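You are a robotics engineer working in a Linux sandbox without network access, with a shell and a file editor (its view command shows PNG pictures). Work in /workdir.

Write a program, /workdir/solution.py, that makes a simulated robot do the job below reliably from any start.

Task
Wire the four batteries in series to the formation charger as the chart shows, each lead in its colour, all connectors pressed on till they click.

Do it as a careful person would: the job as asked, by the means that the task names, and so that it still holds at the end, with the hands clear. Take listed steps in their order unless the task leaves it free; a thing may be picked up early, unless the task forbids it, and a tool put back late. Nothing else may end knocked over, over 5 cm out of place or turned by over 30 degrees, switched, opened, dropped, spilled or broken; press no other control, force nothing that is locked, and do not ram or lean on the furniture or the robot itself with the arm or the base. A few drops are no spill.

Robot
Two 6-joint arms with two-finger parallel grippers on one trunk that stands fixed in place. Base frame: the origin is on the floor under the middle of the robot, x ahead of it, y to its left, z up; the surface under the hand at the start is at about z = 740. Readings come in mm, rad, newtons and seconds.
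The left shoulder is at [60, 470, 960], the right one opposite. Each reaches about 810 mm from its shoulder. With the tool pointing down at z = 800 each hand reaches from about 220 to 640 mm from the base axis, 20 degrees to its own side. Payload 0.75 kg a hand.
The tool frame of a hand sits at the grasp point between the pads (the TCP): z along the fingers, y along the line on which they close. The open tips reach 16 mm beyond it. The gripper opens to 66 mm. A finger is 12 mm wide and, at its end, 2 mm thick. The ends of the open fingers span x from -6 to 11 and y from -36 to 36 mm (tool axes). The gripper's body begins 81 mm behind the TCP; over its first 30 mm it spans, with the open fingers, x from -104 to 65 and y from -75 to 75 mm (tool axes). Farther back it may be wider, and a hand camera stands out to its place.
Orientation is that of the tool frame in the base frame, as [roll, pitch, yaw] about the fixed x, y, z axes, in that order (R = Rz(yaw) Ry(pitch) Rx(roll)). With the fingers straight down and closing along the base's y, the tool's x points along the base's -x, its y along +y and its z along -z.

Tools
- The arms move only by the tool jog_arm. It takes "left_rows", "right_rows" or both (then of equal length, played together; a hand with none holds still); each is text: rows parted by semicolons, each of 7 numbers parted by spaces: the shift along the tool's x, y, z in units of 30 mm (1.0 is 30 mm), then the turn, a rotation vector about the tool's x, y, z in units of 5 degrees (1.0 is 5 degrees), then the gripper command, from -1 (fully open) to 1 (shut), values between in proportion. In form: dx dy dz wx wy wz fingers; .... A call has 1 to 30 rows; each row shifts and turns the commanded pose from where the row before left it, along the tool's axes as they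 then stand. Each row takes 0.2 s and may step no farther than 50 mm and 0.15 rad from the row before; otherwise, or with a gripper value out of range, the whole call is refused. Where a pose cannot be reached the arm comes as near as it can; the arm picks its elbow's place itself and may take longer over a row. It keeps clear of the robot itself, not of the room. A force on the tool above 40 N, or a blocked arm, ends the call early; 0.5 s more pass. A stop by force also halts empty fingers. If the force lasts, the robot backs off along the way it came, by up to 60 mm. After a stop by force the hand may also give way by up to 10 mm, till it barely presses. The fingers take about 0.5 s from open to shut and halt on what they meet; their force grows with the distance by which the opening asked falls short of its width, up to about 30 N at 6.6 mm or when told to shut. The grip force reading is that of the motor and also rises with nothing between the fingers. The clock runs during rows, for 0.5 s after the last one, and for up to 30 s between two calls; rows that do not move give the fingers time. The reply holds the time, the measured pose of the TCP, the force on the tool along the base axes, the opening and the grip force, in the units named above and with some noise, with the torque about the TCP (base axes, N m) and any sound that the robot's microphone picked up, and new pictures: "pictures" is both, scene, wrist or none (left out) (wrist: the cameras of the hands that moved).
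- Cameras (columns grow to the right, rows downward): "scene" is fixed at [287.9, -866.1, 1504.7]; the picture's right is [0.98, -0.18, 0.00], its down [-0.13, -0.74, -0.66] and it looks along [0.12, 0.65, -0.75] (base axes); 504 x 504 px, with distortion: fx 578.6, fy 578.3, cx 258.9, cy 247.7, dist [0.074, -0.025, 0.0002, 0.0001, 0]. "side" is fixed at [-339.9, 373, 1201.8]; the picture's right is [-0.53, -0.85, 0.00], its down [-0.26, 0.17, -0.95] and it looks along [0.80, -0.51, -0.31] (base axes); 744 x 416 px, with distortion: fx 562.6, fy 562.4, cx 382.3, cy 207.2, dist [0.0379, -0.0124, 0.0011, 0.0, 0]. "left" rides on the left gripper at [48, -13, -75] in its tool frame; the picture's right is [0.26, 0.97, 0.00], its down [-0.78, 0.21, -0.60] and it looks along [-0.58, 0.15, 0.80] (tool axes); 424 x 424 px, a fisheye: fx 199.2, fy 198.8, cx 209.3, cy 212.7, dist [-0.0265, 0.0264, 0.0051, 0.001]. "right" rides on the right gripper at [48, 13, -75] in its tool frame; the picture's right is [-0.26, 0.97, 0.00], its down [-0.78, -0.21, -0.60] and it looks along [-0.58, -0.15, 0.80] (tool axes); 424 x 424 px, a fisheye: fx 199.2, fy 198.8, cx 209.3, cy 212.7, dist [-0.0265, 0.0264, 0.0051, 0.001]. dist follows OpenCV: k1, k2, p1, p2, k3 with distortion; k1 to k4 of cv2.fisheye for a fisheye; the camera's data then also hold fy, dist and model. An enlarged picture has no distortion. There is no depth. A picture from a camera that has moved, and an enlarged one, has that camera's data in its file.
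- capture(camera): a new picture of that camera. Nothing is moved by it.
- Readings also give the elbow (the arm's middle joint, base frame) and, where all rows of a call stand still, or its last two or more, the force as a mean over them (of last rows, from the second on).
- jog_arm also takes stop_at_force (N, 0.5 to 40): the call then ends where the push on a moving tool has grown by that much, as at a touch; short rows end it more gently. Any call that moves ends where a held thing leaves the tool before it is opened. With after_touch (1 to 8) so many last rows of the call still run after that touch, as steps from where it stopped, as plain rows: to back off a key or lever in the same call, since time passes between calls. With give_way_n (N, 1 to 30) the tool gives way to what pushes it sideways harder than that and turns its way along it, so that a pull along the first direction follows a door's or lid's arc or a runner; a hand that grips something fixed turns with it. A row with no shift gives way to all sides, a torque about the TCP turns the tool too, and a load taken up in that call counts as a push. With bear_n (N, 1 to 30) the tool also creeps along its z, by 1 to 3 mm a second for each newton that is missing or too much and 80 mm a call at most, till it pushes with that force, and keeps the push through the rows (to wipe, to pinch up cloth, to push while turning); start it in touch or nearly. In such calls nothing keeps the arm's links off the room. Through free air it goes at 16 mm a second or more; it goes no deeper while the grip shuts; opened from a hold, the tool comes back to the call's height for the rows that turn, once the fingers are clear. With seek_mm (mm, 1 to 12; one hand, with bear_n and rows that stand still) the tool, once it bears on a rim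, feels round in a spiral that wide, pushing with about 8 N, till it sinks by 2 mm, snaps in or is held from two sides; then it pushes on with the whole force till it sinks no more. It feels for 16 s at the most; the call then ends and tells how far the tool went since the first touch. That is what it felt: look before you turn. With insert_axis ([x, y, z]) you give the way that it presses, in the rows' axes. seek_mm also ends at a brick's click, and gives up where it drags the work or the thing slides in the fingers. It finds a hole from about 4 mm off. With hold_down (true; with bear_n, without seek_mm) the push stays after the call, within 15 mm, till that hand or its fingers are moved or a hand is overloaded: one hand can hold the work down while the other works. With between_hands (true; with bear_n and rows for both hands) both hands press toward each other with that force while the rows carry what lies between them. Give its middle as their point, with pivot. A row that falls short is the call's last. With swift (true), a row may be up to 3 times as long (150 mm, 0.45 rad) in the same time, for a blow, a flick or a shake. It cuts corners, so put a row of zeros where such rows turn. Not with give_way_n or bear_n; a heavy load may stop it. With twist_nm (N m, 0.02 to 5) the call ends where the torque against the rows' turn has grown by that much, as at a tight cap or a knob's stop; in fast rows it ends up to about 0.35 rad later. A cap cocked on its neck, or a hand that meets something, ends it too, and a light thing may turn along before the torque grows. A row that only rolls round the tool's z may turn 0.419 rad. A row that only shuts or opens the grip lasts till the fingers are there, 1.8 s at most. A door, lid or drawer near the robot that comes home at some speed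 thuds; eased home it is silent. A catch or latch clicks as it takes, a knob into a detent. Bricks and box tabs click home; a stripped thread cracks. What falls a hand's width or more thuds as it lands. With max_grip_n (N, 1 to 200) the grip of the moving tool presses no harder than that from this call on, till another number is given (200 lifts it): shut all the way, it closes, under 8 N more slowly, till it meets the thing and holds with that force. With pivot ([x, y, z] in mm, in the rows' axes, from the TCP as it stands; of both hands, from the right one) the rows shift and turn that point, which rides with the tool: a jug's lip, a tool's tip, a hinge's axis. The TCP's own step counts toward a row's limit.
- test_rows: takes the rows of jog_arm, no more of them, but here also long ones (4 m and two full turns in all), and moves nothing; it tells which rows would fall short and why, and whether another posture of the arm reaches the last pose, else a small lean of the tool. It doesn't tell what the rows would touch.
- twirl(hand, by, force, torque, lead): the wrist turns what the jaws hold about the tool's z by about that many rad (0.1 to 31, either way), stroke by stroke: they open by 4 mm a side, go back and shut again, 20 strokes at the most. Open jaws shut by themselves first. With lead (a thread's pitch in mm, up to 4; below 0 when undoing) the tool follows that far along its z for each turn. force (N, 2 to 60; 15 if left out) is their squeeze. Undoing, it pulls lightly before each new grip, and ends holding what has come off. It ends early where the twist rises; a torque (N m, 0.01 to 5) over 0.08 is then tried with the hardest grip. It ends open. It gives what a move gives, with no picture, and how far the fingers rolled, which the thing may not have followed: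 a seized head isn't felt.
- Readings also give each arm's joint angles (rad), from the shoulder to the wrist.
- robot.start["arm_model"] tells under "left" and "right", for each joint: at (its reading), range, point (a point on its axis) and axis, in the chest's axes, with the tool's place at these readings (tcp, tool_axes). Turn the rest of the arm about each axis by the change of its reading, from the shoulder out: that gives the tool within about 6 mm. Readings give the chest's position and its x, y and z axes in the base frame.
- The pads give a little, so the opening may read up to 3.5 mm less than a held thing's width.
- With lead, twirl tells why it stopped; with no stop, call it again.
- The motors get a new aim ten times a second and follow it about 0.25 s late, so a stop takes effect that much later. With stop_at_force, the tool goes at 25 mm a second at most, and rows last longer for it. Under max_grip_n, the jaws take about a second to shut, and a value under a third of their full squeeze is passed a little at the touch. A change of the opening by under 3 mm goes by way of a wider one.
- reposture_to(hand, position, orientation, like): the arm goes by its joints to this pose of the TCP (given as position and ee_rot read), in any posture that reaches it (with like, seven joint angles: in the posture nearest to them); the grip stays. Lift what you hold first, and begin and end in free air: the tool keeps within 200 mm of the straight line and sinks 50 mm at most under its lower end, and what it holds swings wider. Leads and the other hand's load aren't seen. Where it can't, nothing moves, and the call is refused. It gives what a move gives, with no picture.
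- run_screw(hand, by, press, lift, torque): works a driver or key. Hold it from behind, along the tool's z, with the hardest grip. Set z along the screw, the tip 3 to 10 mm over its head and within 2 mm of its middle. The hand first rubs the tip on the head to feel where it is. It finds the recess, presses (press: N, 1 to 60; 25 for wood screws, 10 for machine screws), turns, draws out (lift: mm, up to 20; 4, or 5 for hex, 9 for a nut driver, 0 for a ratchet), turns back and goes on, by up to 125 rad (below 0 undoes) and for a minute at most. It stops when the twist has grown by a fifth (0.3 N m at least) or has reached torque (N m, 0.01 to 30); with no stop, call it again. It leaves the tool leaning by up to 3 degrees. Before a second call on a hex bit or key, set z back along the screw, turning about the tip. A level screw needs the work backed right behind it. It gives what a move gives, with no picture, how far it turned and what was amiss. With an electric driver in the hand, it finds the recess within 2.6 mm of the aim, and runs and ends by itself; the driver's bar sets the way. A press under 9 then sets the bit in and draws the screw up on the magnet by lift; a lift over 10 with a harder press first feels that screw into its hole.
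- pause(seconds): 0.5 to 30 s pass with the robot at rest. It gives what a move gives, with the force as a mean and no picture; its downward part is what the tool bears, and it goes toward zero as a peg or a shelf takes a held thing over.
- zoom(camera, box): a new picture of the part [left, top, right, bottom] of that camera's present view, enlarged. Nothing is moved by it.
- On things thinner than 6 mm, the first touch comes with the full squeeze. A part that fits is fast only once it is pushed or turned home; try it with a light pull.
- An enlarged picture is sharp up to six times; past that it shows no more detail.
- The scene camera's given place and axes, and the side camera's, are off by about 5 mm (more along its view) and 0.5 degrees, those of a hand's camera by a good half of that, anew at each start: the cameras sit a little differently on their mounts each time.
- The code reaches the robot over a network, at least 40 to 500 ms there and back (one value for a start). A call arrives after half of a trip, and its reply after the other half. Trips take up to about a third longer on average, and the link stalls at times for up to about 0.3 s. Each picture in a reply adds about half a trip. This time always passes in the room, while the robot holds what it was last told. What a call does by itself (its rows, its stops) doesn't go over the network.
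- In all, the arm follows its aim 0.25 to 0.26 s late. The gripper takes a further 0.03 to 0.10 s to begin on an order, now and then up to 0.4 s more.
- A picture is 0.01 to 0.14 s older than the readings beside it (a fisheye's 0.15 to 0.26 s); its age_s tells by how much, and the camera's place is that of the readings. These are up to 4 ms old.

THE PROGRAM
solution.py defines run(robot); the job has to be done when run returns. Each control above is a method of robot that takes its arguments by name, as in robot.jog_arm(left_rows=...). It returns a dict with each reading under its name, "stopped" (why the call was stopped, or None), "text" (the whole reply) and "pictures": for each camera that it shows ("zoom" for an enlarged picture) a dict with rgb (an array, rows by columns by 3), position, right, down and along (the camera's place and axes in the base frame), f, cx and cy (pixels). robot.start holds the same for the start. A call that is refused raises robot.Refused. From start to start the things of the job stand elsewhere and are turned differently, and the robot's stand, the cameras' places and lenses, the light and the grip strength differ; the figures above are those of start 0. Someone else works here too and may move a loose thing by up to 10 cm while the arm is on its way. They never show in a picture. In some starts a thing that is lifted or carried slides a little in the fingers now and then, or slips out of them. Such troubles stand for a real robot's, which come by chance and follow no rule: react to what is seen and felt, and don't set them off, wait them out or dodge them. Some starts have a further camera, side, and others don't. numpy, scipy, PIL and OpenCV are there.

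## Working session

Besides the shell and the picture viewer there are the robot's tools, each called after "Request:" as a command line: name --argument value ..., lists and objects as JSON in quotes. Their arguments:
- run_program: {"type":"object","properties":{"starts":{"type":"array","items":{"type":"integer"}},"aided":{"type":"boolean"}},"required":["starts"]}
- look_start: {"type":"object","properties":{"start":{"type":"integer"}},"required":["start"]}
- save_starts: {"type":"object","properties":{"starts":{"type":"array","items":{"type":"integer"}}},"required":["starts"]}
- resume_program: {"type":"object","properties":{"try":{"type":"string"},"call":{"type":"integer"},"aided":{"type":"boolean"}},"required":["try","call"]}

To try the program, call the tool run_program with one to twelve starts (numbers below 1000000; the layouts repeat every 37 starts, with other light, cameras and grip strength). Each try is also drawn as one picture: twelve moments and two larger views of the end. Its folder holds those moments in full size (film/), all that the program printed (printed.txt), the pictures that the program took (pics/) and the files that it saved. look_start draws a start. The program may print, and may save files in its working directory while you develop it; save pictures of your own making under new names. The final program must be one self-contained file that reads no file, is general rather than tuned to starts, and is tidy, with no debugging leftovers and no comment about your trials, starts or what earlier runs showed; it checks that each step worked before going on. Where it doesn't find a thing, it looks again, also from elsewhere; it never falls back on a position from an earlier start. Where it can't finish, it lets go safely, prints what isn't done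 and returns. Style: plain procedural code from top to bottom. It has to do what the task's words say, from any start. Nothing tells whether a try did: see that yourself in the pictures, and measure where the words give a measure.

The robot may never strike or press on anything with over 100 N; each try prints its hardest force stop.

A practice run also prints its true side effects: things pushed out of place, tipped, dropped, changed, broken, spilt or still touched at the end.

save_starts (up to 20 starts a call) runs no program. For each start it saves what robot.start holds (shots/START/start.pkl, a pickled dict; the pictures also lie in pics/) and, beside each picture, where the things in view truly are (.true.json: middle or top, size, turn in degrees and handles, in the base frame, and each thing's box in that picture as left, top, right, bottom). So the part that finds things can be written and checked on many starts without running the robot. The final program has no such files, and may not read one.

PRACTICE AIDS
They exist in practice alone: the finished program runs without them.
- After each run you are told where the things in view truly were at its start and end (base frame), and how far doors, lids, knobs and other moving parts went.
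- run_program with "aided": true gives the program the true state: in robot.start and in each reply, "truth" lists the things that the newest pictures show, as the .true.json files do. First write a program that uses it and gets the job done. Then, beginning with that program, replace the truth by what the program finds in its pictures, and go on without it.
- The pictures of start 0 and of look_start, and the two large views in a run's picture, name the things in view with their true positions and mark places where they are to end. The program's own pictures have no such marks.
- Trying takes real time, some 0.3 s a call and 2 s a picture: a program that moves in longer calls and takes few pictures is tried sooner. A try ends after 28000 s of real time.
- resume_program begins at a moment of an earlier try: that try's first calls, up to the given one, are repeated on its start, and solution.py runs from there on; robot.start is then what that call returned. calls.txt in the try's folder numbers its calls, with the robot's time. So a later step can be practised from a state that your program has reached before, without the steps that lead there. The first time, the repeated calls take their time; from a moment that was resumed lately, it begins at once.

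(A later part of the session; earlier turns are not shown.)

```bash
cd /workdir; cat src/c_see.py
```

```text
# ---------------------------------------------------------------- seeing

def ramp(value, low, high):
    return np.clip((value - low) / (high - low), 0, 1)


def hand_mask(view):
    """The pixels that show the hand itself, or lie outside the fisheye's circle."""
    hand = np.zeros(view.rgb.shape[:2], np.uint8)
    local = place(inverse(view.pose) @ view.tool, finger_points(view.width, 0.8)).reshape(2, len(FINGER_DEPTHS), 6, 3)
    for finger in local:
        for part in zip(finger, finger[1:]):
            if np.vstack(part)[:, 2].min() > 1:
                cv2.fillConvexPoly(hand, cv2.convexHull(np.clip(pixels(view, np.vstack(part)), -9000, 9000).round().astype(np.int32)), 255)
    if view.fisheye is not None:
        v, u = np.indices(hand.shape)
        hand[(np.hypot(u - view.middle[0], v - view.middle[1]) > 1.02 * view.focal[0]) | (v > view.middle[1] + 0.7 * view.focal[1])] = 255
    return hand


def classify(view):
    """Adds maps to a picture: of the hand, of what lies behind each pixel, and from 0 to 255 of the colours."""
    origin, uv = view.pose[:3, 3], np.indices(view.rgb.shape[:2])[::-1].transpose(1, 2, 0)
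    view.hand = hand_mask(view)
    view.reach = np.minimum(fixture_range(origin, rays(view, uv)), 5000).astype(np.float32)
    ground = place(inverse(world.fixture), on_level(view, uv, TABLE))[..., :2]
    bare = (view.reach == 5000) & np.all((ground > BENCH[0]) & (ground < BENCH[1]), -1)
    view.bare = 255 * cv2.erode(bare.astype(np.uint8), np.ones((3, 3)))
    rgb = view.rgb.astype(np.float32)
    smooth = cv2.GaussianBlur(rgb, (0, 0), 1.2)
    table = smooth[bare & (view.hand == 0) & (ground[..., 0] < 220)]
    if len(table) > 3000:
        view.arm.table_colour = np.median(table[table[:, 1] >= np.percentile(table[:, 1], 55)], axis=0)
    r, g, b = np.moveaxis((rgb if view.fisheye is not None else smooth) / view.arm.table_colour, 2, 0)
    tint = np.moveaxis(smooth / view.arm.table_colour, 2, 0)
    greenness = tint[1] - (tint[0] + tint[2]) / 2
    glare = ramp(greenness / (tint[1] + 0.02), -0.06, -0.11) * ramp(tint[1], 0.85, 0.72) * (abs(tint[0] - tint[2]) < 0.15 * tint[1])
    maps = {'red': ramp((r - g) / (r + g + 0.1), 0.14, 0.36), 'blue': ramp((b - r) / (b + r + 0.1), 0.08, 0.26),
            'black': np.maximum(glare, ramp(np.maximum(g + 2.5 * np.clip(greenness, -0.06, 0.03), np.maximum(r, b) - 0.15), 0.72, 0.42)),
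            'table': (abs(tint[0] - tint[1]) < 0.08 * tint[1]) & (abs(tint[2] - tint[1]) < 0.08 * tint[1]) & (g > 0.6),
            'chart': (greenness < -0.08 * tint[1]) & (g > 0.7) & (abs(r - b) < 0.25)}
    view.maps = {name: (255.0 * value).astype(np.uint8) for name, value in maps.items()}
    return view


def sample(image, uv, outside=0):
    """The image's values at these pixels."""
    flat = np.clip(uv, -99, 9999).reshape(-1, 2).astype(np.float32)
    parts = [cv2.remap(image, flat[None, k:k + 30000], None, cv2.INTER_LINEAR, borderValue=outside)[0] for k in range(0, len(flat), 30000)]
    return np.concatenate(parts).reshape(uv.shape[:-1] + image.shape[2:])


def fixture_range(origin, directions):
    """How far rays run before they meet the tray, the batteries or the charger."""
    start, way = place(inverse(world.fixture), origin), directions @ world.fixture[:3, :3] + 1e-9
    reach = np.full(way.shape[:-1], np.inf)
    for low, high in BLOCKS:
        a, b = (low - start) / way, (high - start) / way
        enter, leave = np.minimum(a, b).max(-1), np.maximum(a, b).min(-1)
        reach = np.where((enter < leave) & (enter > 0), np.minimum(reach, enter), reach)
    return reach


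def sightings(view, points):
    """For each point its pixel and distance, whether nothing hides it, and whether bare table lies behind it."""
    local = (points - view.pose[:3, 3]) @ view.pose[:3, :3]
    uv, distance = pixels(view, local), norm(local)
    visible = (sample(view.hand, uv, 255) < 20) & (sample(view.reach, uv) > distance) & (local[..., 2] > 0.3 * distance)
    return uv, distance, visible, sample(view.bare, uv) > 200


def spot_connectors(views, colour, points):
    """The points round which every view shows a lump of this colour as thick as a connector."""
    pro, contra, clear, total = np.zeros((4, len(points)))
    for view in views:
        uv, distance, visible, bare = sightings(view, points)
        mask = ((view.maps[colour] > 110) | (view.hand > 0)).astype(np.uint8)
        size = (sample(cv2.distanceTransform(mask, cv2.DIST_L2, 5), uv) + 0.3) * distance / view.focal[0]
        visible &= distance < 2.3 * view.focal[0]
        pro += visible & (size >= 6.5)
        contra += visible & (size < 4.5)
        clear += visible & bare & (size >= 6.5) & (size < 17)
        total += visible * np.minimum(size, 11)
    score = np.where((pro >= 2) & (clear >= 1) & (contra <= 0.2 * pro), total / np.maximum(pro + contra, 1) + 0.2 * np.minimum(clear, 5), 0)
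    found = []
    while score.max(initial=0) > 0:
        near = norm(points - points[score.argmax()])
        found.append(points[(near < 8) & (score > score.max() - 1)].mean(0))
        score[near < 19] = 0
    return found


def evidence(views, colour, middle, radius, step):
    """Rays round `middle`, how much of the colour each shows, and how much that counts."""
    a, b = combinations(*[np.arange(-radius, radius + 0.1, step)] * 2)
    disc = np.column_stack([a, b])[np.hypot(a, b) <= radius]
    parts = []
    for view in views:
        origin = view.pose[:3, 3]
        across = unit(np.cross(middle - origin, view.pose[:3, 1]))
        points = middle + disc @ np.array([across, unit(np.cross(across, middle - origin))])
        uv, distance, visible, bare = sightings(view, points + 8 * unit(origin - points))
        shown = sample(view.maps[colour], uv) / 255
        screened = bare * np.max([sample(view.maps[other], uv) for other in COLOURS if other != colour], axis=0) / 255
        weight = np.where(bare | (colour == 'red'), 1 - 0.35 * shown, 1 - shown) * (1 - screened * (1 - shown))
        weight *= min(1, 1.2 * view.focal[0] / distance.mean())
        parts.append(np.column_stack([np.broadcast_to(origin, points.shape), unit(points - origin), shown, weight])[visible & (weight > 0.05)])
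    parts = np.vstack(parts + [np.zeros((0, 8))])
    for other in world.loose:
        if 17 < norm(other.middle - middle) < 110:
            parts = parts[cylinder_outline(Record(origin=parts[:, :3], way=parts[:, 3:6]), other.middle, other.pose[:3, 2], RADIUS, HEIGHT) > 1.5]
    return Record(origin=parts[:, :3], way=parts[:, 3:6], shown=parts[:, 6], weight=parts[:, 7], step=step)


def cylinder_outline(seen, middle, axis, radius, length):
    """How far each ray passes outside a cylinder's outline."""
    offset = seen.origin - middle
    offset = offset - seen.way * np.einsum('ij,ij->i', offset, seen.way)[:, None]
    cosine = abs(seen.way @ axis)[:, None]
    sine = np.sqrt(np.maximum(1 - cosine ** 2, 1e-8))
    along = abs(offset @ axis)[:, None] / sine
    across = np.sqrt(np.maximum(np.einsum('ij,ij->i', offset, offset)[:, None] - along ** 2, 0))
    angle = np.linspace(0, np.pi / 2, 7)
    support = length / 2 * sine * np.sin(angle) + radius * np.sqrt(np.cos(angle) ** 2 + (cosine * np.sin(angle)) ** 2)
    return (across * np.cos(angle) + along * np.sin(angle) - support).max(1)


def misfit(seen, T, softness, boot=True):
    """The weighted differences between a connector at the pose T and what the rays show; the boot comes with the top's bevel."""
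    radius, length = (RADIUS - 0.4, HEIGHT - 1.2) if boot else (RADIUS - 0.2, HEIGHT)
    outside = cylinder_outline(seen, place(T, (0, 0, length / 2)), T[:3, 2], radius, length - 0.2)
    if boot:
        outside = np.minimum(outside, cylinder_outline(seen, place(T, (BOOT_END - 5, 0, BOOT_LEVEL)), T[:3, 0], BOOT_RADIUS, 10))
    return (0.5 - 0.5 * np.tanh(outside / softness) - seen.shown) * seen.weight * seen.step


def refine(seen, T, softness, boot, prior):
    """The pose near T that fits best, and its cost; `prior` gives further residuals for a pose."""
    centre = pose((0, 0, HEIGHT / 2))

    def moved(x):
        return T @ centre @ nudge(x * (1, 1, 1, 0.07, 0.07, 0.07)) @ inverse(centre)

    fit = least_squares(lambda x: np.concatenate([misfit(seen, moved(x), softness, boot), prior(moved(x)), 0.03 * x]),
                        np.zeros(6), max_nfev=14, ftol=1e-4, xtol=1e-3)
    return moved(fit.x), 2 * fit.cost


def on_table(T):
    """A residual that draws a connector's lowest point to the table, as long as it is near."""
    lowest = place(T, (0, 0, HEIGHT / 2))[2] - HEIGHT / 2 * abs(T[2, 2]) - RADIUS * np.sqrt(max(1 - T[2, 2] ** 2, 0) + 1e-4)
    return [3 * np.arctan((lowest - TABLE) / 2)]


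def connector_at(T, colour, post=None, **more):
    return Record(pose=T, middle=place(T, (0, 0, HEIGHT / 2)), colour=colour, post=post, partner=None, cable=None, clutter=None, **more)


def hollowness(views, T, level):
    """From -1 to 1, how surely the pictures show the face of a connector at this level as flat or as having a bore."""
    ring, outward, total = turn(2, HEADINGS[::3])[:, :, 0], np.sign(level - HEIGHT / 2) * T[:3, 2], 0.0
    for view in views:
        way = view.pose[:3, 3] - place(T, (0, 0, level))
        uv, _, visible, _ = sightings(view, place(T, np.vstack([2 * ring, 4.5 * ring, 8.6 * ring]) + level * UP))
        inner, rim = np.split(np.log(sample(view.rgb, uv).sum(-1) + 15.0), [2 * len(ring)])
        contrast, scatter = (np.median(abs(values - np.median(rim))) for values in (inner, rim))
        if visible.all() and norm(way) < 0.5 * view.focal[0] and scatter < max(0.05, min(0.15, 0.5 * contrast)):
            total += ramp(outward @ unit(way), 0.22, 0.4) * (2 * ramp(contrast, 0.05, 0.17) - 1)
    return np.clip(total, -1, 1)


def fit_connector(views, colour, middle):
    """The connector near `middle`, whether it stands, lies or leans."""
    seen = evidence(views, colour, middle, 28, 2.0)
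    if len(seen.shown) < 300:
        return None
    lying = [pose((*middle[:2], max(TABLE + RADIUS, middle[2] - 3)), turn(2, heading) @ turn(1, np.pi / 2)) for heading in np.radians([0, 45, 90, 135])]
    starts = [T @ pose((0, 0, -HEIGHT / 2)) for T in lying + [pose((*middle[:2], max(TABLE + HEIGHT / 2, middle[2])))]]
    T = min((refine(seen, T, 1.8, False, on_table) for T in starts), key=lambda fit: fit[1])[0]
    seen = evidence(views, colour, place(T, (0, 0, HEIGHT / 2)), 26, 1.0)
    T = refine(seen, T, 0.8, False, on_table)[0]
    fits = []
    for end in (T, T @ pose((0, 0, HEIGHT), turn(0, np.pi))):
        rolled = [end @ pose(R=turn(2, angle)) for angle in HEADINGS]
        rolled = [T for T in rolled if place(T, (BOOT_END, 0, BOOT_LEVEL))[2] > TABLE - 1] or rolled
        fit, cost = refine(seen, min(rolled, key=lambda T: np.sum(misfit(seen, T, 0.8) ** 2)), 0.6, True, on_table)
        fits.append((cost + 20 * (hollowness(views, end, HEIGHT) - hollowness(views, end, 0) + (end[2, 2] < -0.7)), fit))
    T = min(fits, key=lambda fit: fit[0])[1]
    return connector_at(T, colour, flaw=flaw(seen, T), margin=abs(fits[0][0] - fits[1][0]))


def flaw(seen, T):
    """The share of a connector's inside that isn't its colour, plus that of a band round it that is."""
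    outside = cylinder_outline(seen, place(T, (0, 0, HEIGHT / 2)), T[:3, 2], RADIUS, HEIGHT)
    inner, band = outside < -1.2, (outside > 1.2) & (outside < 5)
    if inner.sum() * seen.step ** 2 < 150 or band.sum() * seen.step ** 2 < 80:
        return 9.0
    return 4 * np.average(1 - seen.shown[inner], weights=seen.weight[inner]) + np.average(seen.shown[band], weights=seen.weight[band])


def cable_doubt(views, colour, points):
    """From 0 to 1, how much the pictures speak against a cable at each of these points."""
    against, count = 0.1, 0.4
    for view in views:
        uv, distance, visible, bare = sightings(view, points)
        doubt = ramp(sample(view.gaps, uv) * distance / view.focal[0], 0.3, 3.5)
        weight = visible * np.minimum(1, (1.3 * view.focal[0] / distance) ** 2) * np.where(bare | (colour == 'red'), 1, doubt)
        against, count = against + weight * doubt, count + weight
    return np.where(np.minimum(points[:, 2] - TABLE, fixture_distance(points)) < 0.5, 3.0, against / count)


def ranks(costs, places):
    """For each of these, how many that cost less lie in the same cell of a unit grid."""
    cells = np.round(places).astype(np.int64) @ 601 ** np.arange(places.shape[1], dtype=np.int64)
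    order, rank = np.lexsort((costs, cells)), np.zeros(len(costs))
    rank[order] = np.arange(len(costs)) - np.searchsorted(cells[order], cells[order])
    return rank


def trace_cables(views, colour, ends):
    """The cable that fits the pictures best between any two of these connectors: its cost and its course, by pair."""
    for view in views:
        view.gaps = cv2.distanceTransform((view.maps[colour] < 70).astype(np.uint8), cv2.DIST_L2, 5)
    angle = np.radians(np.arange(0, 360, 15))
    rings = [place(end.pose, turn(2, angle) @ (CABLE_ROOT, 0, BOOT_LEVEL)) for end in ends]
    ring_costs = [4 * cable_doubt(views, colour, ring) + 0.6 * (1 - np.cos(angle)) for ring in rings]
    bend, around = (np.append(v, 0) for v in combinations([0.13, 0.3, 0.6], np.radians(np.arange(0, 360, 60))))
    steps, cables = 27, {}
    for first, ring in enumerate(rings):
        root, heading, rise = combinations(np.argsort(ring_costs[first])[:8], np.radians(np.arange(0, 360, 20)), np.radians(np.arange(-60, 90, 20)))
        course, way, cost = ring[root, None], (turn(2, heading) @ turn(1, -rise))[:, :, 0], ring_costs[first][root]
        for count in range(1, steps + 2):
            across, spin = unit(np.cross(way, UP) + 1e-6), (around + count)[:, None, None]
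            ways = (np.cos(bend)[:, None, None] * way
                    + np.sin(bend)[:, None, None] * (np.cos(spin) * across + np.sin(spin) * np.cross(across, way))).reshape(-1, 3)
            parents = np.tile(np.arange(len(way)), len(bend))
            points = course[parents, -1] + CABLE_LENGTH / steps * ways
            inside = np.min([norm(points - end.middle) for end in ends], axis=0) < 13
            costs = cost[parents] + np.repeat(1.6 * bend ** 2, len(way)) + cable_doubt(views, colour, points) + 0.2 * inside
            keep = np.flatnonzero(ranks(costs, np.hstack([points / 4, ways * 1.6])) == 0)
            keep = keep[np.argsort(costs[keep] + 0.15 * ranks(costs[keep], points[keep] / 30))[:600]]
            course, way, cost = np.concatenate([course[parents[keep]], points[keep, None]], 1), ways[keep], costs[keep]
            for second in range(len(ends)) if count >= steps - 1 else ():
                total = cost + (0.25 * np.maximum(norm(course[:, -1, None] - rings[second]) - 4, 0) + ring_costs[second]).min(1)
                pair = min(first, second), max(first, second)
                if second != first and total.min() < cables.get(pair, (np.inf,))[0]:
                    cables[pair] = total.min(), course[total.argmin()]
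    return cables


def pairings(members, singles):
    """All ways to split these into pairs, with up to so many left single."""
    if not members:
        return [[]]
    ways = pairings(members[1:], singles - 1) if singles else []
    return ways + [[(members[0], other)] + rest for other in members[1:] for rest in pairings([m for m in members[1:] if m != other], singles)]


def find_chart(views):
    """Finds the chart's foot: a straight border with table before it and white board behind it."""
    x, y = np.arange(100, 420, 4.0), np.arange(-400, 500, 4.0)
    ground = place(world.fixture, np.column_stack(combinations(x, y, [TABLE])))
    board, table, count = np.zeros((3, len(ground)))
    for view in views:
        uv, _, visible, _ = sightings(view, ground)
        board += visible * sample(view.maps['chart'], uv) / 255
        table += visible * sample(view.maps['table'], uv) / 255
        count += visible
    board, table = ((v / np.maximum(count, 1)).reshape(len(x), len(y)).astype(np.float32) for v in (board, table))
    cx, cy, angle = combinations(np.arange(120, 330, 4.0), np.arange(-150, 250, 10.0), np.radians(np.arange(-30, 31, 2)))
    feet = pose(np.column_stack([cx, cy, 0 * cx]), turn(2, angle))
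    score = 0
    for image, depth in ((board, 7), (table, -7)):
        points = place(feet, [(depth, along, 0) for along in range(-200, 201, 20)])
        score = score + sample(image, (points[..., 1::-1] - (y[0], x[0])) / 4).mean(1)
    if score.max() > 1.1:
        world.chart, world.chart_width = world.fixture @ feet[score.argmax()], 235.0


def best_vantage(arm, target, distances, cost):
    q, sight = vantage_points(arm, target, distances)
    if not len(q):
        return None, np.inf
    costs = cost(sight) + 0.06 * abs(q[:, 3]) + 0.05 * abs(q - joints(arm)).max(1)
    return q[costs.argmin()], costs.min()


def survey(lookouts, level=TABLE, distances=(240, 290)):
    """Pictures from above of these places of the tray's frame, each by the arm that is better placed."""
    views, targets = [], [place(world.fixture, (x, y, level)) for x, y in lookouts]
    plans = []
    for target in targets:
        options = [(arm, *best_vantage(arm, target, distances, lambda sight: sight[:, 2])) for arm in world.arms]
        plans.append(min(options, key=lambda option: option[2] + 0.0003 * norm(target - option[0].shoulder)))
    for arm, q, _ in sorted(plans, key=lambda plan: (plan[0].parked, plan[0].name)):
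        make_way(arm)
        arm.opening = FULL_OPENING
        if q is not None and travel(arm, q):
            views.append(classify(capture(arm)))
    return views


def find_connectors(views, colour, count, heights):
    """Adds up to so many connectors of a colour, with their middles at about these heights, to the loose ones."""
    points = np.vstack([shifted_to(bench_spots(3, 6), height) for height in heights])
    gaps = fixture_distance(points + 3 * UP)
    points = points[(room_distance(points + 3 * UP, posts=False) > 8) & ((points[:, 2] < TABLE + HEIGHT / 2) | (gaps < 50))]
    others = [other for other in world.loose if other.colour != colour]
    found = [connector_at(pose(spot - HEIGHT / 2 * UP), colour, flaw=9.0) for spot in spot_connectors(views, colour, points)[:count + 4]]
    for second_round in (False, True):
        for k, rough in enumerate(found):
            world.loose = others + found
            if not second_round or sum(norm(other.middle - rough.middle) < 55 for other in found) > 1:
                found[k] = fit_connector(views, colour, rough.middle) or rough
        fits, found = sorted(found, key=lambda fit: fit.flaw), []
        for fit in fits:
            taken = [other.middle for other in found] + (world.phantoms if fit.middle[2] > TABLE + 30 else [])
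            if fit.flaw < (1.6 if second_round else 3.0) and all(norm(fit.middle - spot) > 18 for spot in taken):
                found.append(fit)
    world.loose = others + found[:count]
    return found[:count]


def inspect(arm, connector):
    """Three enlarged pictures of a connector that show it from above and from its ends, if possible with bare table behind it."""
    target = connector.middle
    q, sight = vantage_points(arm, target, [150, 190], room=22)
    cameras = place(forward(arm, q), arm.mount[:3, 3])
    hidden, end_on = np.zeros(len(q)), np.minimum(abs(sight @ connector.pose[:3, 2]), 0.5)
    for offset in ((18, 0, 0), (-18, 0, 0), (0, 18, 0), (0, -18, 0), (0, 0, 18)):
        blocked = fixture_range(cameras, unit(target + offset - cameras))
        hidden += np.where(blocked < norm(target - cameras), 1.0, 0.25 * np.isfinite(blocked))
    views, used = [], []
    while len(used) < 3 and len(q):
        worth = np.minimum(np.min([norm(sight - other) for other in used], axis=0), 0.85) + end_on if used else -sight[:, 2]
        k = np.argmin(0.4 * hidden - worth + 0.1 * abs(q[:, 3]) + 0.08 * abs(q - joints(arm)).max(1))
        used.append(sight[k])
        if travel(arm, q[k], 30):
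            views.append(close_up(arm, target, 48))
    return views


def find_clutter(views, connector):
    """Points round a connector at which the pictures show cables, its own among them, or other connectors."""
    across = np.arange(-35, 36, 2.5)
    points = connector.middle + np.column_stack(combinations(across, across, across[7:-3]))
    pro, contra = np.zeros((2, len(points)))
    for view in views:
        uv, _, visible, bare = sightings(view, points)
        seen = Record(origin=np.broadcast_to(view.pose[:3, 3], points.shape), way=unit(points - view.pose[:3, 3]))
        beside = cylinder_outline(seen, connector.middle, connector.pose[:3, 2], RADIUS, HEIGHT) > 2
        shown = np.max([sample(view.maps[colour], uv) for colour in COLOURS], axis=0) > 110
        pro += visible * np.where(beside, bare & shown, 0.5)
        contra += visible & beside & ~shown
    return points[(pro >= len(views) / 2 + 0.5) & (contra == 0) & (points[:, 2] > TABLE + 1) & (fixture_distance(points) > 3)]


def examine(arm, connector):
    """Improves a connector's pose from close by; tells whether it is still there."""
    make_way(arm)
    arm.opening, views = FULL_OPENING, []
    for _ in range(2):
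        views += inspect(arm, connector)
        fit = fit_connector(views, connector.colour, connector.middle)
        if fit is None or fit.flaw > 1.3 or norm(fit.middle - connector.middle) > 14:
            return False
        connector.pose, connector.middle, connector.flaw = fit.pose, fit.middle, fit.flaw
        if fit.margin > 15:
            break
    connector.clutter = find_clutter(views, connector)
    return True


def last_look(arm, connector):
    """The pose of the connector before the fingers, or None if it is gone."""
    seen = evidence([close_up(arm, connector.middle, 34)], connector.colour, connector.middle, 26, 0.8)
    if len(seen.shown) < 300:
        return connector.pose
    start = inverse(connector.pose)

    def prior(T):
        return np.append(1.5 * (place(T, (0, 0, HEIGHT / 2)) - connector.middle), 60 * Rotation.from_matrix((start @ T)[:3, :3]).as_rotvec())

    T = refine(seen, connector.pose, 0.6, True, prior)[0]
    moved = norm(place(T, (0, 0, HEIGHT / 2)) - connector.middle) > 4
    return None if moved or max(1.8, connector.flaw + 1) < flaw(seen, T) < 9 else T


def look_in_hand(arm, colour, held):
    """The held connector's pose in the tool's frame, or None if the picture doesn't show it clearly."""
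    now = tool(arm)
    middle = place(now @ held, (0, 0, HEIGHT / 2))
    view = close_up(arm, middle, 36)
    rough, seen = evidence([view], colour, middle, 34, 1.5), evidence([view], colour, middle, 30, 0.7)
    pinch = (0, 0, (PINCH - held[:3, 3]) @ held[:3, 2])

    def prior(T):
        local = inverse(now) @ T
        slid = place(local, pinch) - place(held, pinch)
        spin = Rotation.from_matrix(held[:3, :3].T @ local[:3, :3]).as_rotvec()
        return np.concatenate([[3 * slid[1], 150 * local[1, 2]], 2 * np.arctan(slid[::2] / 2), np.arctan(spin / 0.15)])

    if len(seen.shown) < 300:
        return None
    starts = [now @ pivoted(held, lean_of(held) + swing) @ pose((0, 0, slide)) for swing in np.arange(-0.9, 1, 0.15) for slide in (-8, -4, 0, 4, 8)]
    starts = [now @ held] + sorted(starts, key=lambda T: np.sum(misfit(rough, T, 1.5) ** 2) + np.sum(prior(T) ** 2))[:4]
    T = min((refine(seen, refine(rough, start, 1.2, True, prior)[0], 0.4, True, prior) for start in starts), key=lambda fit: fit[1])[0]
    return centred(inverse(now) @ T) if flaw(seen, T) < 1.5 else None
```

```bash
cd /workdir; cat src/d_plan.py
```

```text
# ---------------------------------------------------------------- planning

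def sweep_distance(points):
    """How far points, given in the tool's frame, are from the room that the fingers sweep as they shut on a connector."""
    depth, x, y = 16 - points[..., 2], points[..., 0], abs(points[..., 1])
    out = np.stack([-depth, 0.95 * np.maximum(-2.2 - 0.32 * depth - x, x - 8 - 0.18 * depth),
                    np.maximum(RADIUS + 0.08 * depth - y, 0.93 * (y - PICK_OPENING / 2 - 2.3 - 0.38 * depth))], -1)
    return norm(np.maximum(out, 0)) + np.minimum(out.max(-1), 0)


def boot_gap(G):
    """The gap between the fingers and the boot, for tool poses in a connector's frame."""
    return sweep_distance(place(inverse(G), [(x, 0, BOOT_LEVEL) for x in (12, 16, 20)])).min(-1) - BOOT_RADIUS


def grasp_pose(around, lean, level):
    """The tool's pose in a connector's frame: the fingers close across it at this level, and lean from its axis."""
    R = turn(2, around) @ turn(1, lean) @ DOWN
    return pose(np.asarray(level)[..., None] * UP - R @ PINCH, R)


def grasps():
    """All grasps, by their turn about the connector and by their kind, and what each costs by itself."""
    leans = np.radians([12, 24, 35, 44, 51, 57, 63, 70, 80, 90, 100, 112, 125, 140, 160])
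    lean, level = combinations(np.concatenate([[0], leans, -leans, [np.pi]]), [5.5, 8, 11, 14, TOP_PINCH])
    G = grasp_pose(HEADINGS[:, None], lean, level)
    cost = shortfall(boot_gap(G), 4.0, 0.3) * np.where(level == TOP_PINCH, 0.3, 1) + 0.2 * np.minimum((level - 11) / 5, 1.8) ** 2
    return Record(poses=G, lean=lean, level=level, cost=cost, direct=abs(lean) < 1.6)


def shortfall(gap, ample, least):
    """No cost for an ample gap, a cost of 1 for the least one, and no way with less."""
    return np.where(gap >= least, ramp(gap, ample, least) ** 2, np.inf)


def tightness(gap):
    """What it costs to bring the gripper's body this near to something."""
    return 1.7 * shortfall(gap, 16, 0.5) + 1.5 * ramp(gap, 4, 0.5)


def posture_cost(arm, T, way_off, post=None, spare=None):
    """What it costs to hold the tool at these poses and to leave them along these shifts."""
    shape, T, way_off = T.shape[:-2], T.reshape(-1, 4, 4), np.broadcast_to(way_off, T.shape[:-2] + (3,)).reshape(-1, 3)
    q, off = solve(arm, T), solve(arm, shifted(T, way_off))
    cost = 0.6 * shortfall(np.minimum(slack(arm, q), slack(arm, off) + 0.04), 0.25, 0.03) + 0.1 * q[:, 3] ** 2
    cost[~(abs(q - off).max(1) < 0.9)] = np.inf
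    for test in (lambda good: tightness(body_clearance(arm, q[good], post, spare)),
                 lambda good: shortfall(finger_clearance(T[good], PICK_OPENING, post, spare), 4.5, 0.6),
                 lambda good: shortfall(body_clearance(arm, off[good], post, spare), 12, 4)):
        good = np.isfinite(cost)
        if good.any():
            cost[good] += test(good)
    return cost.reshape(shape), q.reshape(shape + (6,))


def pick_costs(arm, connector, kinds):
    """What each grasp costs on a connector where it is, and the joint angles for it."""
    T = connector.pose @ kinds.poses
    cost, q = np.where(T[..., 2, 2] < -0.45, kinds.cost, np.inf), np.zeros(T.shape[:2] + (6,))
    if connector.post is not None and connector.clicked:
        cost[:, kinds.level == TOP_PINCH] += 2
    cost[place(T, finger_points(PICK_OPENING)[[1, 5, 61, 65]])[..., 2].min(-1) < TABLE + 0.6] = np.inf
    good = np.isfinite(cost)
    more, q[good] = posture_cost(arm, T[good], -50 * T[good][:, :3, 2], spare=connector)
    cost[good] += more
    good = np.isfinite(cost)
    clutter = connector.clutter
    if clutter is None:
        clutter = np.vstack([np.zeros((1, 3))] + [other.cable for other in world.loose if other.cable is not None])
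    clutter = clutter[(norm(clutter - connector.middle) < 70) & (norm(clutter - connector.middle) > 13)]
    depths = ramp(sweep_distance(place(inverse(T[good]), clutter[::len(clutter) // 400 + 1])), 5, -1) ** 2
    cost[good] += 1.2 * depths.max(-1, initial=0) + 0.8 * np.minimum(depths.sum(-1) / 12, 1)
    for failed in world.failed_grasps:
        cost[good] += 0.8 * np.exp(-(norm(T[good][:, :3, 3] - failed[:3, 3]) / 15) ** 2 - (norm(T[good][:, :3, :3] - failed[:3, :3]).max(-1) / 0.4) ** 2)
    return cost, q


def seat_pose(post, heading, level=SEAT):
    """The pose of a connector on a post, or above it."""
    return world.fixture @ pose((*POSTS[post], level), turn(2, heading))


def seat_costs(arm, post, G):
    """What it costs to plug with these grasps, by grasp and by the boot's heading, and the joint angles for it."""
    cost, q = posture_cost(arm, seat_pose(post, HEADINGS) @ G[:, None], 30 * UP, post)
    return cost + 0.3 * (np.arccos(np.clip(-G[:, 2, 2, None], -1, 1)) / 0.8) ** 2, q


def ends_on(link):
    """The connectors that are on a link's posts."""
    return [world.plugged[post] for post in link.posts if post in world.plugged]


def boot_costs(link, post, anchor):
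    """Prefers a boot that points off the batteries and not away from the lead's other end, or the cable may get under the rim."""
    way = place(inverse(world.fixture), anchor)[:2] - POSTS[post]
    toward = np.cos(HEADINGS - np.arctan2(way[1], way[0]))
    return 0.12 * (1 - np.cos(HEADINGS - link.outward)) + (1.5 * ramp(toward, 0.1, -0.95) if ends_on(link) else 0.4 * (1 - toward))


def plugging_costs(kinds, pick_q, seats, boots):
    """What it costs to plug a connector once it is picked, by grasp."""
    (seat, seat_q), count = seats, len(HEADINGS)
    boot = boots[(np.arange(count) - np.arange(count)[:, None]) % count]
    roll = np.nan_to_num(abs(pick_q[..., 5][:, kinds.direct, None] - seat_q[..., 5]))
    cost = np.full(pick_q.shape[:2], np.inf)
    cost[:, kinds.direct] = (seat + boot[:, None] + 0.05 * roll).min(2)
    return cost


def pivoting_costs(kinds, plugging):
    """What it costs to plug a picked connector once it is pivoted in the fingers to a lean that costs less, by grasp."""
    costs = np.full(plugging.shape, np.inf)
    for level, sign in zip(*combinations([5.5, 8], [1, -1])):
        best = np.inf
        for k in np.flatnonzero((kinds.level == level) & (sign * kinds.lean > 0.7) & (abs(kinds.lean) < 3)):
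            costs[:, k] = best + 0.5 * ramp(abs(kinds.lean[k]), 1.6, 2.8) + 0.04 * (level - 5.5)
            best = np.where(np.isfinite(kinds.cost[:, k]), np.minimum(best, plugging[:, k] + kinds.cost[:, k]), np.inf)
    boot_under = unit(kinds.poses[..., :2, 2])[..., 0]
    return costs + shortfall(0.42 - boot_under, 0.3, 0)


def cable_needed(anchor, points):
    """The length of the shortest line from `anchor` to each point that passes over the batteries and the charger."""
    line = anchor + np.linspace(0, 1, 30)[:, None] * (points[:, None] - anchor)
    local, ground = place(inverse(world.fixture), line), np.zeros(line.shape[:2])
    for low, high in BLOCKS:
        ground = np.maximum(ground, np.all((local[..., :2] > low[:2]) & (local[..., :2] < high[:2]), -1) * (high[2] + 4.0))
    line[..., 2] = np.maximum(line[..., 2], ground)
    return (norm(line - anchor) + norm(line - points[:, None])).max(1)


def bench_spots(step, margin):
    """A grid of points at the height of a lying connector's middle."""
    x, y = (np.arange(low + margin, high - margin, step) for low, high in zip(*BENCH))
    return place(world.fixture, np.column_stack(combinations(x, y, [TABLE + RADIUS])))


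def spot_costs(spots):
    """What speaks against a connector lying at these spots: walls and the table's edges near by, and a long reach."""
    local = place(inverse(world.fixture), spots)[..., :2]
    edge = np.minimum(local - BENCH[0], BENCH[1] - local).min(-1)
    walls = np.minimum(fixture_distance(spots), room_distance(shifted_to(spots, 800), posts=False) * 1.5)
    reach = np.min([norm((spots - arm.shoulder)[:, :2]) for arm in world.arms], axis=0)
    return 2.5 * ramp(walls, 70, 0) ** 2 + 1.5 * ramp(edge, 65, 15) ** 2 + 3 * ramp(reach, 570, 720)


def crowding(spots, others):
    """What it costs that these connectors and their cables lie near the spots."""
    cost = np.zeros(len(spots))
    for other in others:
        cost += 2 * ramp(norm(spots - other.middle), 85, 25) ** 2
        if other.cable is not None:
            cost += 0.4 * ramp(cKDTree(other.cable).query(spots)[0], 45, 15)
    return cost


def open_spots(anchor, shortest, longest, here):
    """Spots on the table with room round them that take this much cable from `anchor`, if possible near `here`, and their costs."""
    spots = bench_spots(10, 25)
    spots = spots[(norm(spots - anchor) < CABLE_LENGTH + 100) & (room_distance(spots + 20 * UP) > 25)]
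    needed = cable_needed(anchor, spots)
    cost = spot_costs(spots) + crowding(spots, world.loose) + 0.001 * norm(spots - here) + np.maximum(0.01 * (shortest - needed), 0.06 * (needed - longest)).clip(0)
    chosen = []
    for _ in range(14):
        chosen.append(np.argmin(cost + 100 * (norm(spots[:, None] - spots[chosen]) < 32).any(1)))
    return spots[chosen], cost[chosen]


def lying_poses(spots):
    """By spot and by the heading of its top, the pose of a connector that lies there with its x axis down."""
    return pose(spots[:, None], turn(2, HEADINGS[::2]) @ turn(1, np.pi / 2)) @ pose((0, 0, -HEIGHT / 2))


def prospects(spots, post):
    """About what it would cost to plug a connector that lies at these spots, whichever way it points."""
    lean = np.radians(np.outer([1, -1], [35, 44, 51, 57, 63, 70, 80, 90, 110, 130]).ravel())
    G = grasp_pose(np.pi * (lean > 0), lean, np.where(abs(lean) < 1.5, TOP_PINCH, 11))
    T, cost = lying_poses(spots)[:, :, None] @ G, 7
    for arm in world.arms:
        plugging = np.minimum(seat_costs(arm, post, G)[0].min(1), 2.5)
        cost = np.minimum(cost, (posture_cost(arm, T, -50 * T[..., :3, 2])[0] + plugging).min(-1))
    return cost.mean(1)


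def laying_spots(link, post):
    """Spots where a lead's other end may lie once this one is on `post`, and about what it would cost to plug it from there."""
    top, other_post = place(seat_pose(post, 0), (0, 0, BOOT_LEVEL)), link.posts[post == link.posts[0]]
    spots, cost = open_spots(top, 195, 215, top)
    return spots, cost + 0.6 * prospects(spots, other_post)


def covering(link, others):
    """What it costs that the cable of a link will hang over these connectors."""
    middle = np.append(np.mean([POSTS[post] for post in link.posts], axis=0), TABLE + RADIUS) + 70 * turn(2, link.outward)[:, 0]
    return sum(6 * ramp(norm(other.middle - place(world.fixture, middle)), 110, 60) for other in others)


def choose_spot(arm, link, post, connector):
    """Where to lay the other end of a connector's lead before plugging this one on `post`, and what this choice of lead costs."""
    (spots, cost), others = link.spots[post], [other for other in world.loose if other is not connector and other is not connector.partner]
    cost = cost + crowding(spots, others) + 0.02 * np.maximum(norm((spots - arm.shoulder)[:, :2]) - 620, 0)
    cost += sum(0.5 * ramp(norm(spots - spot), 50, 20) for spot in world.tried)
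    own = 0.2 * spot_costs(connector.middle[None])[0] + sum(0.8 * (norm(connector.middle - spot) < 25) for spot in world.tried)
    return spots[cost.argmin()], cost.min() + own + covering(link, others)


def parking_spot(arm, source, busy):
    """An open spot for the end of a lead that is now at `source`, away from the place `busy`."""
    spots = bench_spots(10, 45)
    cost = spot_costs(spots) + crowding(spots, world.loose) + 3 * ramp(norm(spots - busy), 220, 60) + 0.002 * norm(spots - source)
    return spots[np.argmin(cost + 3 * ramp(norm((spots - arm.shoulder)[:, :2]), 520, 620))]


def resting_poses(arm, held, anchor, busy):
    """Tool poses at which the held connector is just over an open spot of the table, away from `busy`; the best first."""
    heading, tilt = combinations(HEADINGS[::2], np.radians(np.arange(-50, 51, 10)))
    R = turn(2, heading) @ turn(1, tilt) @ DOWN
    rise, boot = (R @ held[:3, 2])[:, 2], R @ held[:3, 0]
    height = np.maximum(HEIGHT / 2 * abs(rise) + RADIUS * np.sqrt(1 - np.minimum(rise ** 2, 1)), BOOT_RADIUS - BOOT_END * boot[:, 2]) + 2
    own = np.interp(rise, [-1, -0.75, -0.1, 0.1, 0.9, 0.99], [4, 1.5, 0, 0, 1, 0]) + 0.3 * tilt ** 2
    poses = []
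    for spot, cost in zip(*open_spots(anchor, 110, 200, tool(arm)[:3, 3])):
        T = pose(shifted_to(spot, TABLE) + height[:, None] * UP - R @ place(held, (0, 0, HEIGHT / 2)), R)
        total, q = posture_cost(arm, T, -50 * R[:, :, 2])
        total = 0.5 * total + own + cost + 0.3 * (1 - boot @ unit(anchor - spot)) + 0.1 * np.nan_to_num(abs(q[:, 5] - joints(arm)[5]))
        total += 3 * ramp(norm(spot - busy), 150, 50) + sum(0.5 * ramp(norm(spot - other), 50, 20) for other in world.tried)
        poses += [(total[k], T[k]) for k in np.argsort(total)[:2] if np.isfinite(total[k])]
    return [T for _, T in sorted(poses, key=lambda item: item[0])]


def lean_of(held):
    return np.arctan2(held[..., 0, 2], -held[..., 2, 2])


def pivoted(held, lean):
    """The pose in the tool's frame of the held connector once it has pivoted between the pads to this lean."""
    return pose(PINCH, turn(1, lean_of(held) - lean)) @ pose(-PINCH) @ held


def seating_cost(arm, post, held):
    return seat_costs(arm, post, inverse(held)[None])[0].min()


def pivot_plans(arm, held, post, anchor):
    """Ways to pivot the held connector for plugging: it lies on the table, and the tool swings toward its top.

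    Each is a cost, the tool's poses and the connector's last pose in the tool's frame; the best come first.
    """
    (spots, spot_cost), plans = open_spots(anchor, 60, 180, tool(arm)[:3, 3]), []
    for lean in np.sign(lean_of(held)) * np.radians([30, 37, 44, 51, 57, 63, 70]):
        stages = pivoted(held, np.linspace(lean_of(held), lean, 9))
        gaps = boot_gap(inverse(stages))
        seating = seating_cost(arm, post, stages[-1]) + min(seating_cost(arm, post, pivoted(held, lean + 0.12 * np.sign(lean))), 4)
        own = shortfall(gaps[-1], 4.0, -0.5) + shortfall(gaps[1:].min(), 1.0, -1.0) + seating / 2
        if abs(lean) > abs(lean_of(held)) - 0.1 or np.isinf(own):
            continue
        rim, dip = np.array([RADIUS, 0, HEIGHT]), np.clip(abs(lean_of(stages)) - np.pi / 2, 0, 0.6)
        for roll in (0, -0.25, 0.25):
            spin = turn(2, roll - np.arctan2(stages[-1, 2, 1], stages[-1, 2, 0]))
            C = lying_poses(spots)[:, :, None] @ pose(rim, turn(1, dip)) @ pose(-rim, spin)
            T, roots = C @ inverse(stages), place(C[:, :, -1], CABLE_HANGS)
            (first, q_first), (last, q_last) = (posture_cost(arm, T[:, :, k], 35 * UP) for k in (0, -1))
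            detour = 20 * (1 - np.sum(C[:, :, -1, :3, 0] * unit(anchor - roots), -1))
            taut = ramp(cable_needed(anchor, roots.reshape(-1, 3)).reshape(detour.shape) + detour, 185, 245)
            cost = own + 0.3 * spot_cost[:, None] + 0.5 * first + last + shortfall(-spin[0, 0], -0.1, -0.4) + abs(roll) + 0.005 * detour + 2.5 * taut
            cost += np.nan_to_num(0.1 * abs(q_first[..., 5] - joints(arm)[5]) + 0.3 * abs(q_first - q_last).max(-1))
            plans += [(cost[k, row.argmin()], T[k, row.argmin()], stages[-1]) for k, row in enumerate(cost) if np.isfinite(row.min())]
    return sorted(plans, key=lambda plan: plan[0])
```

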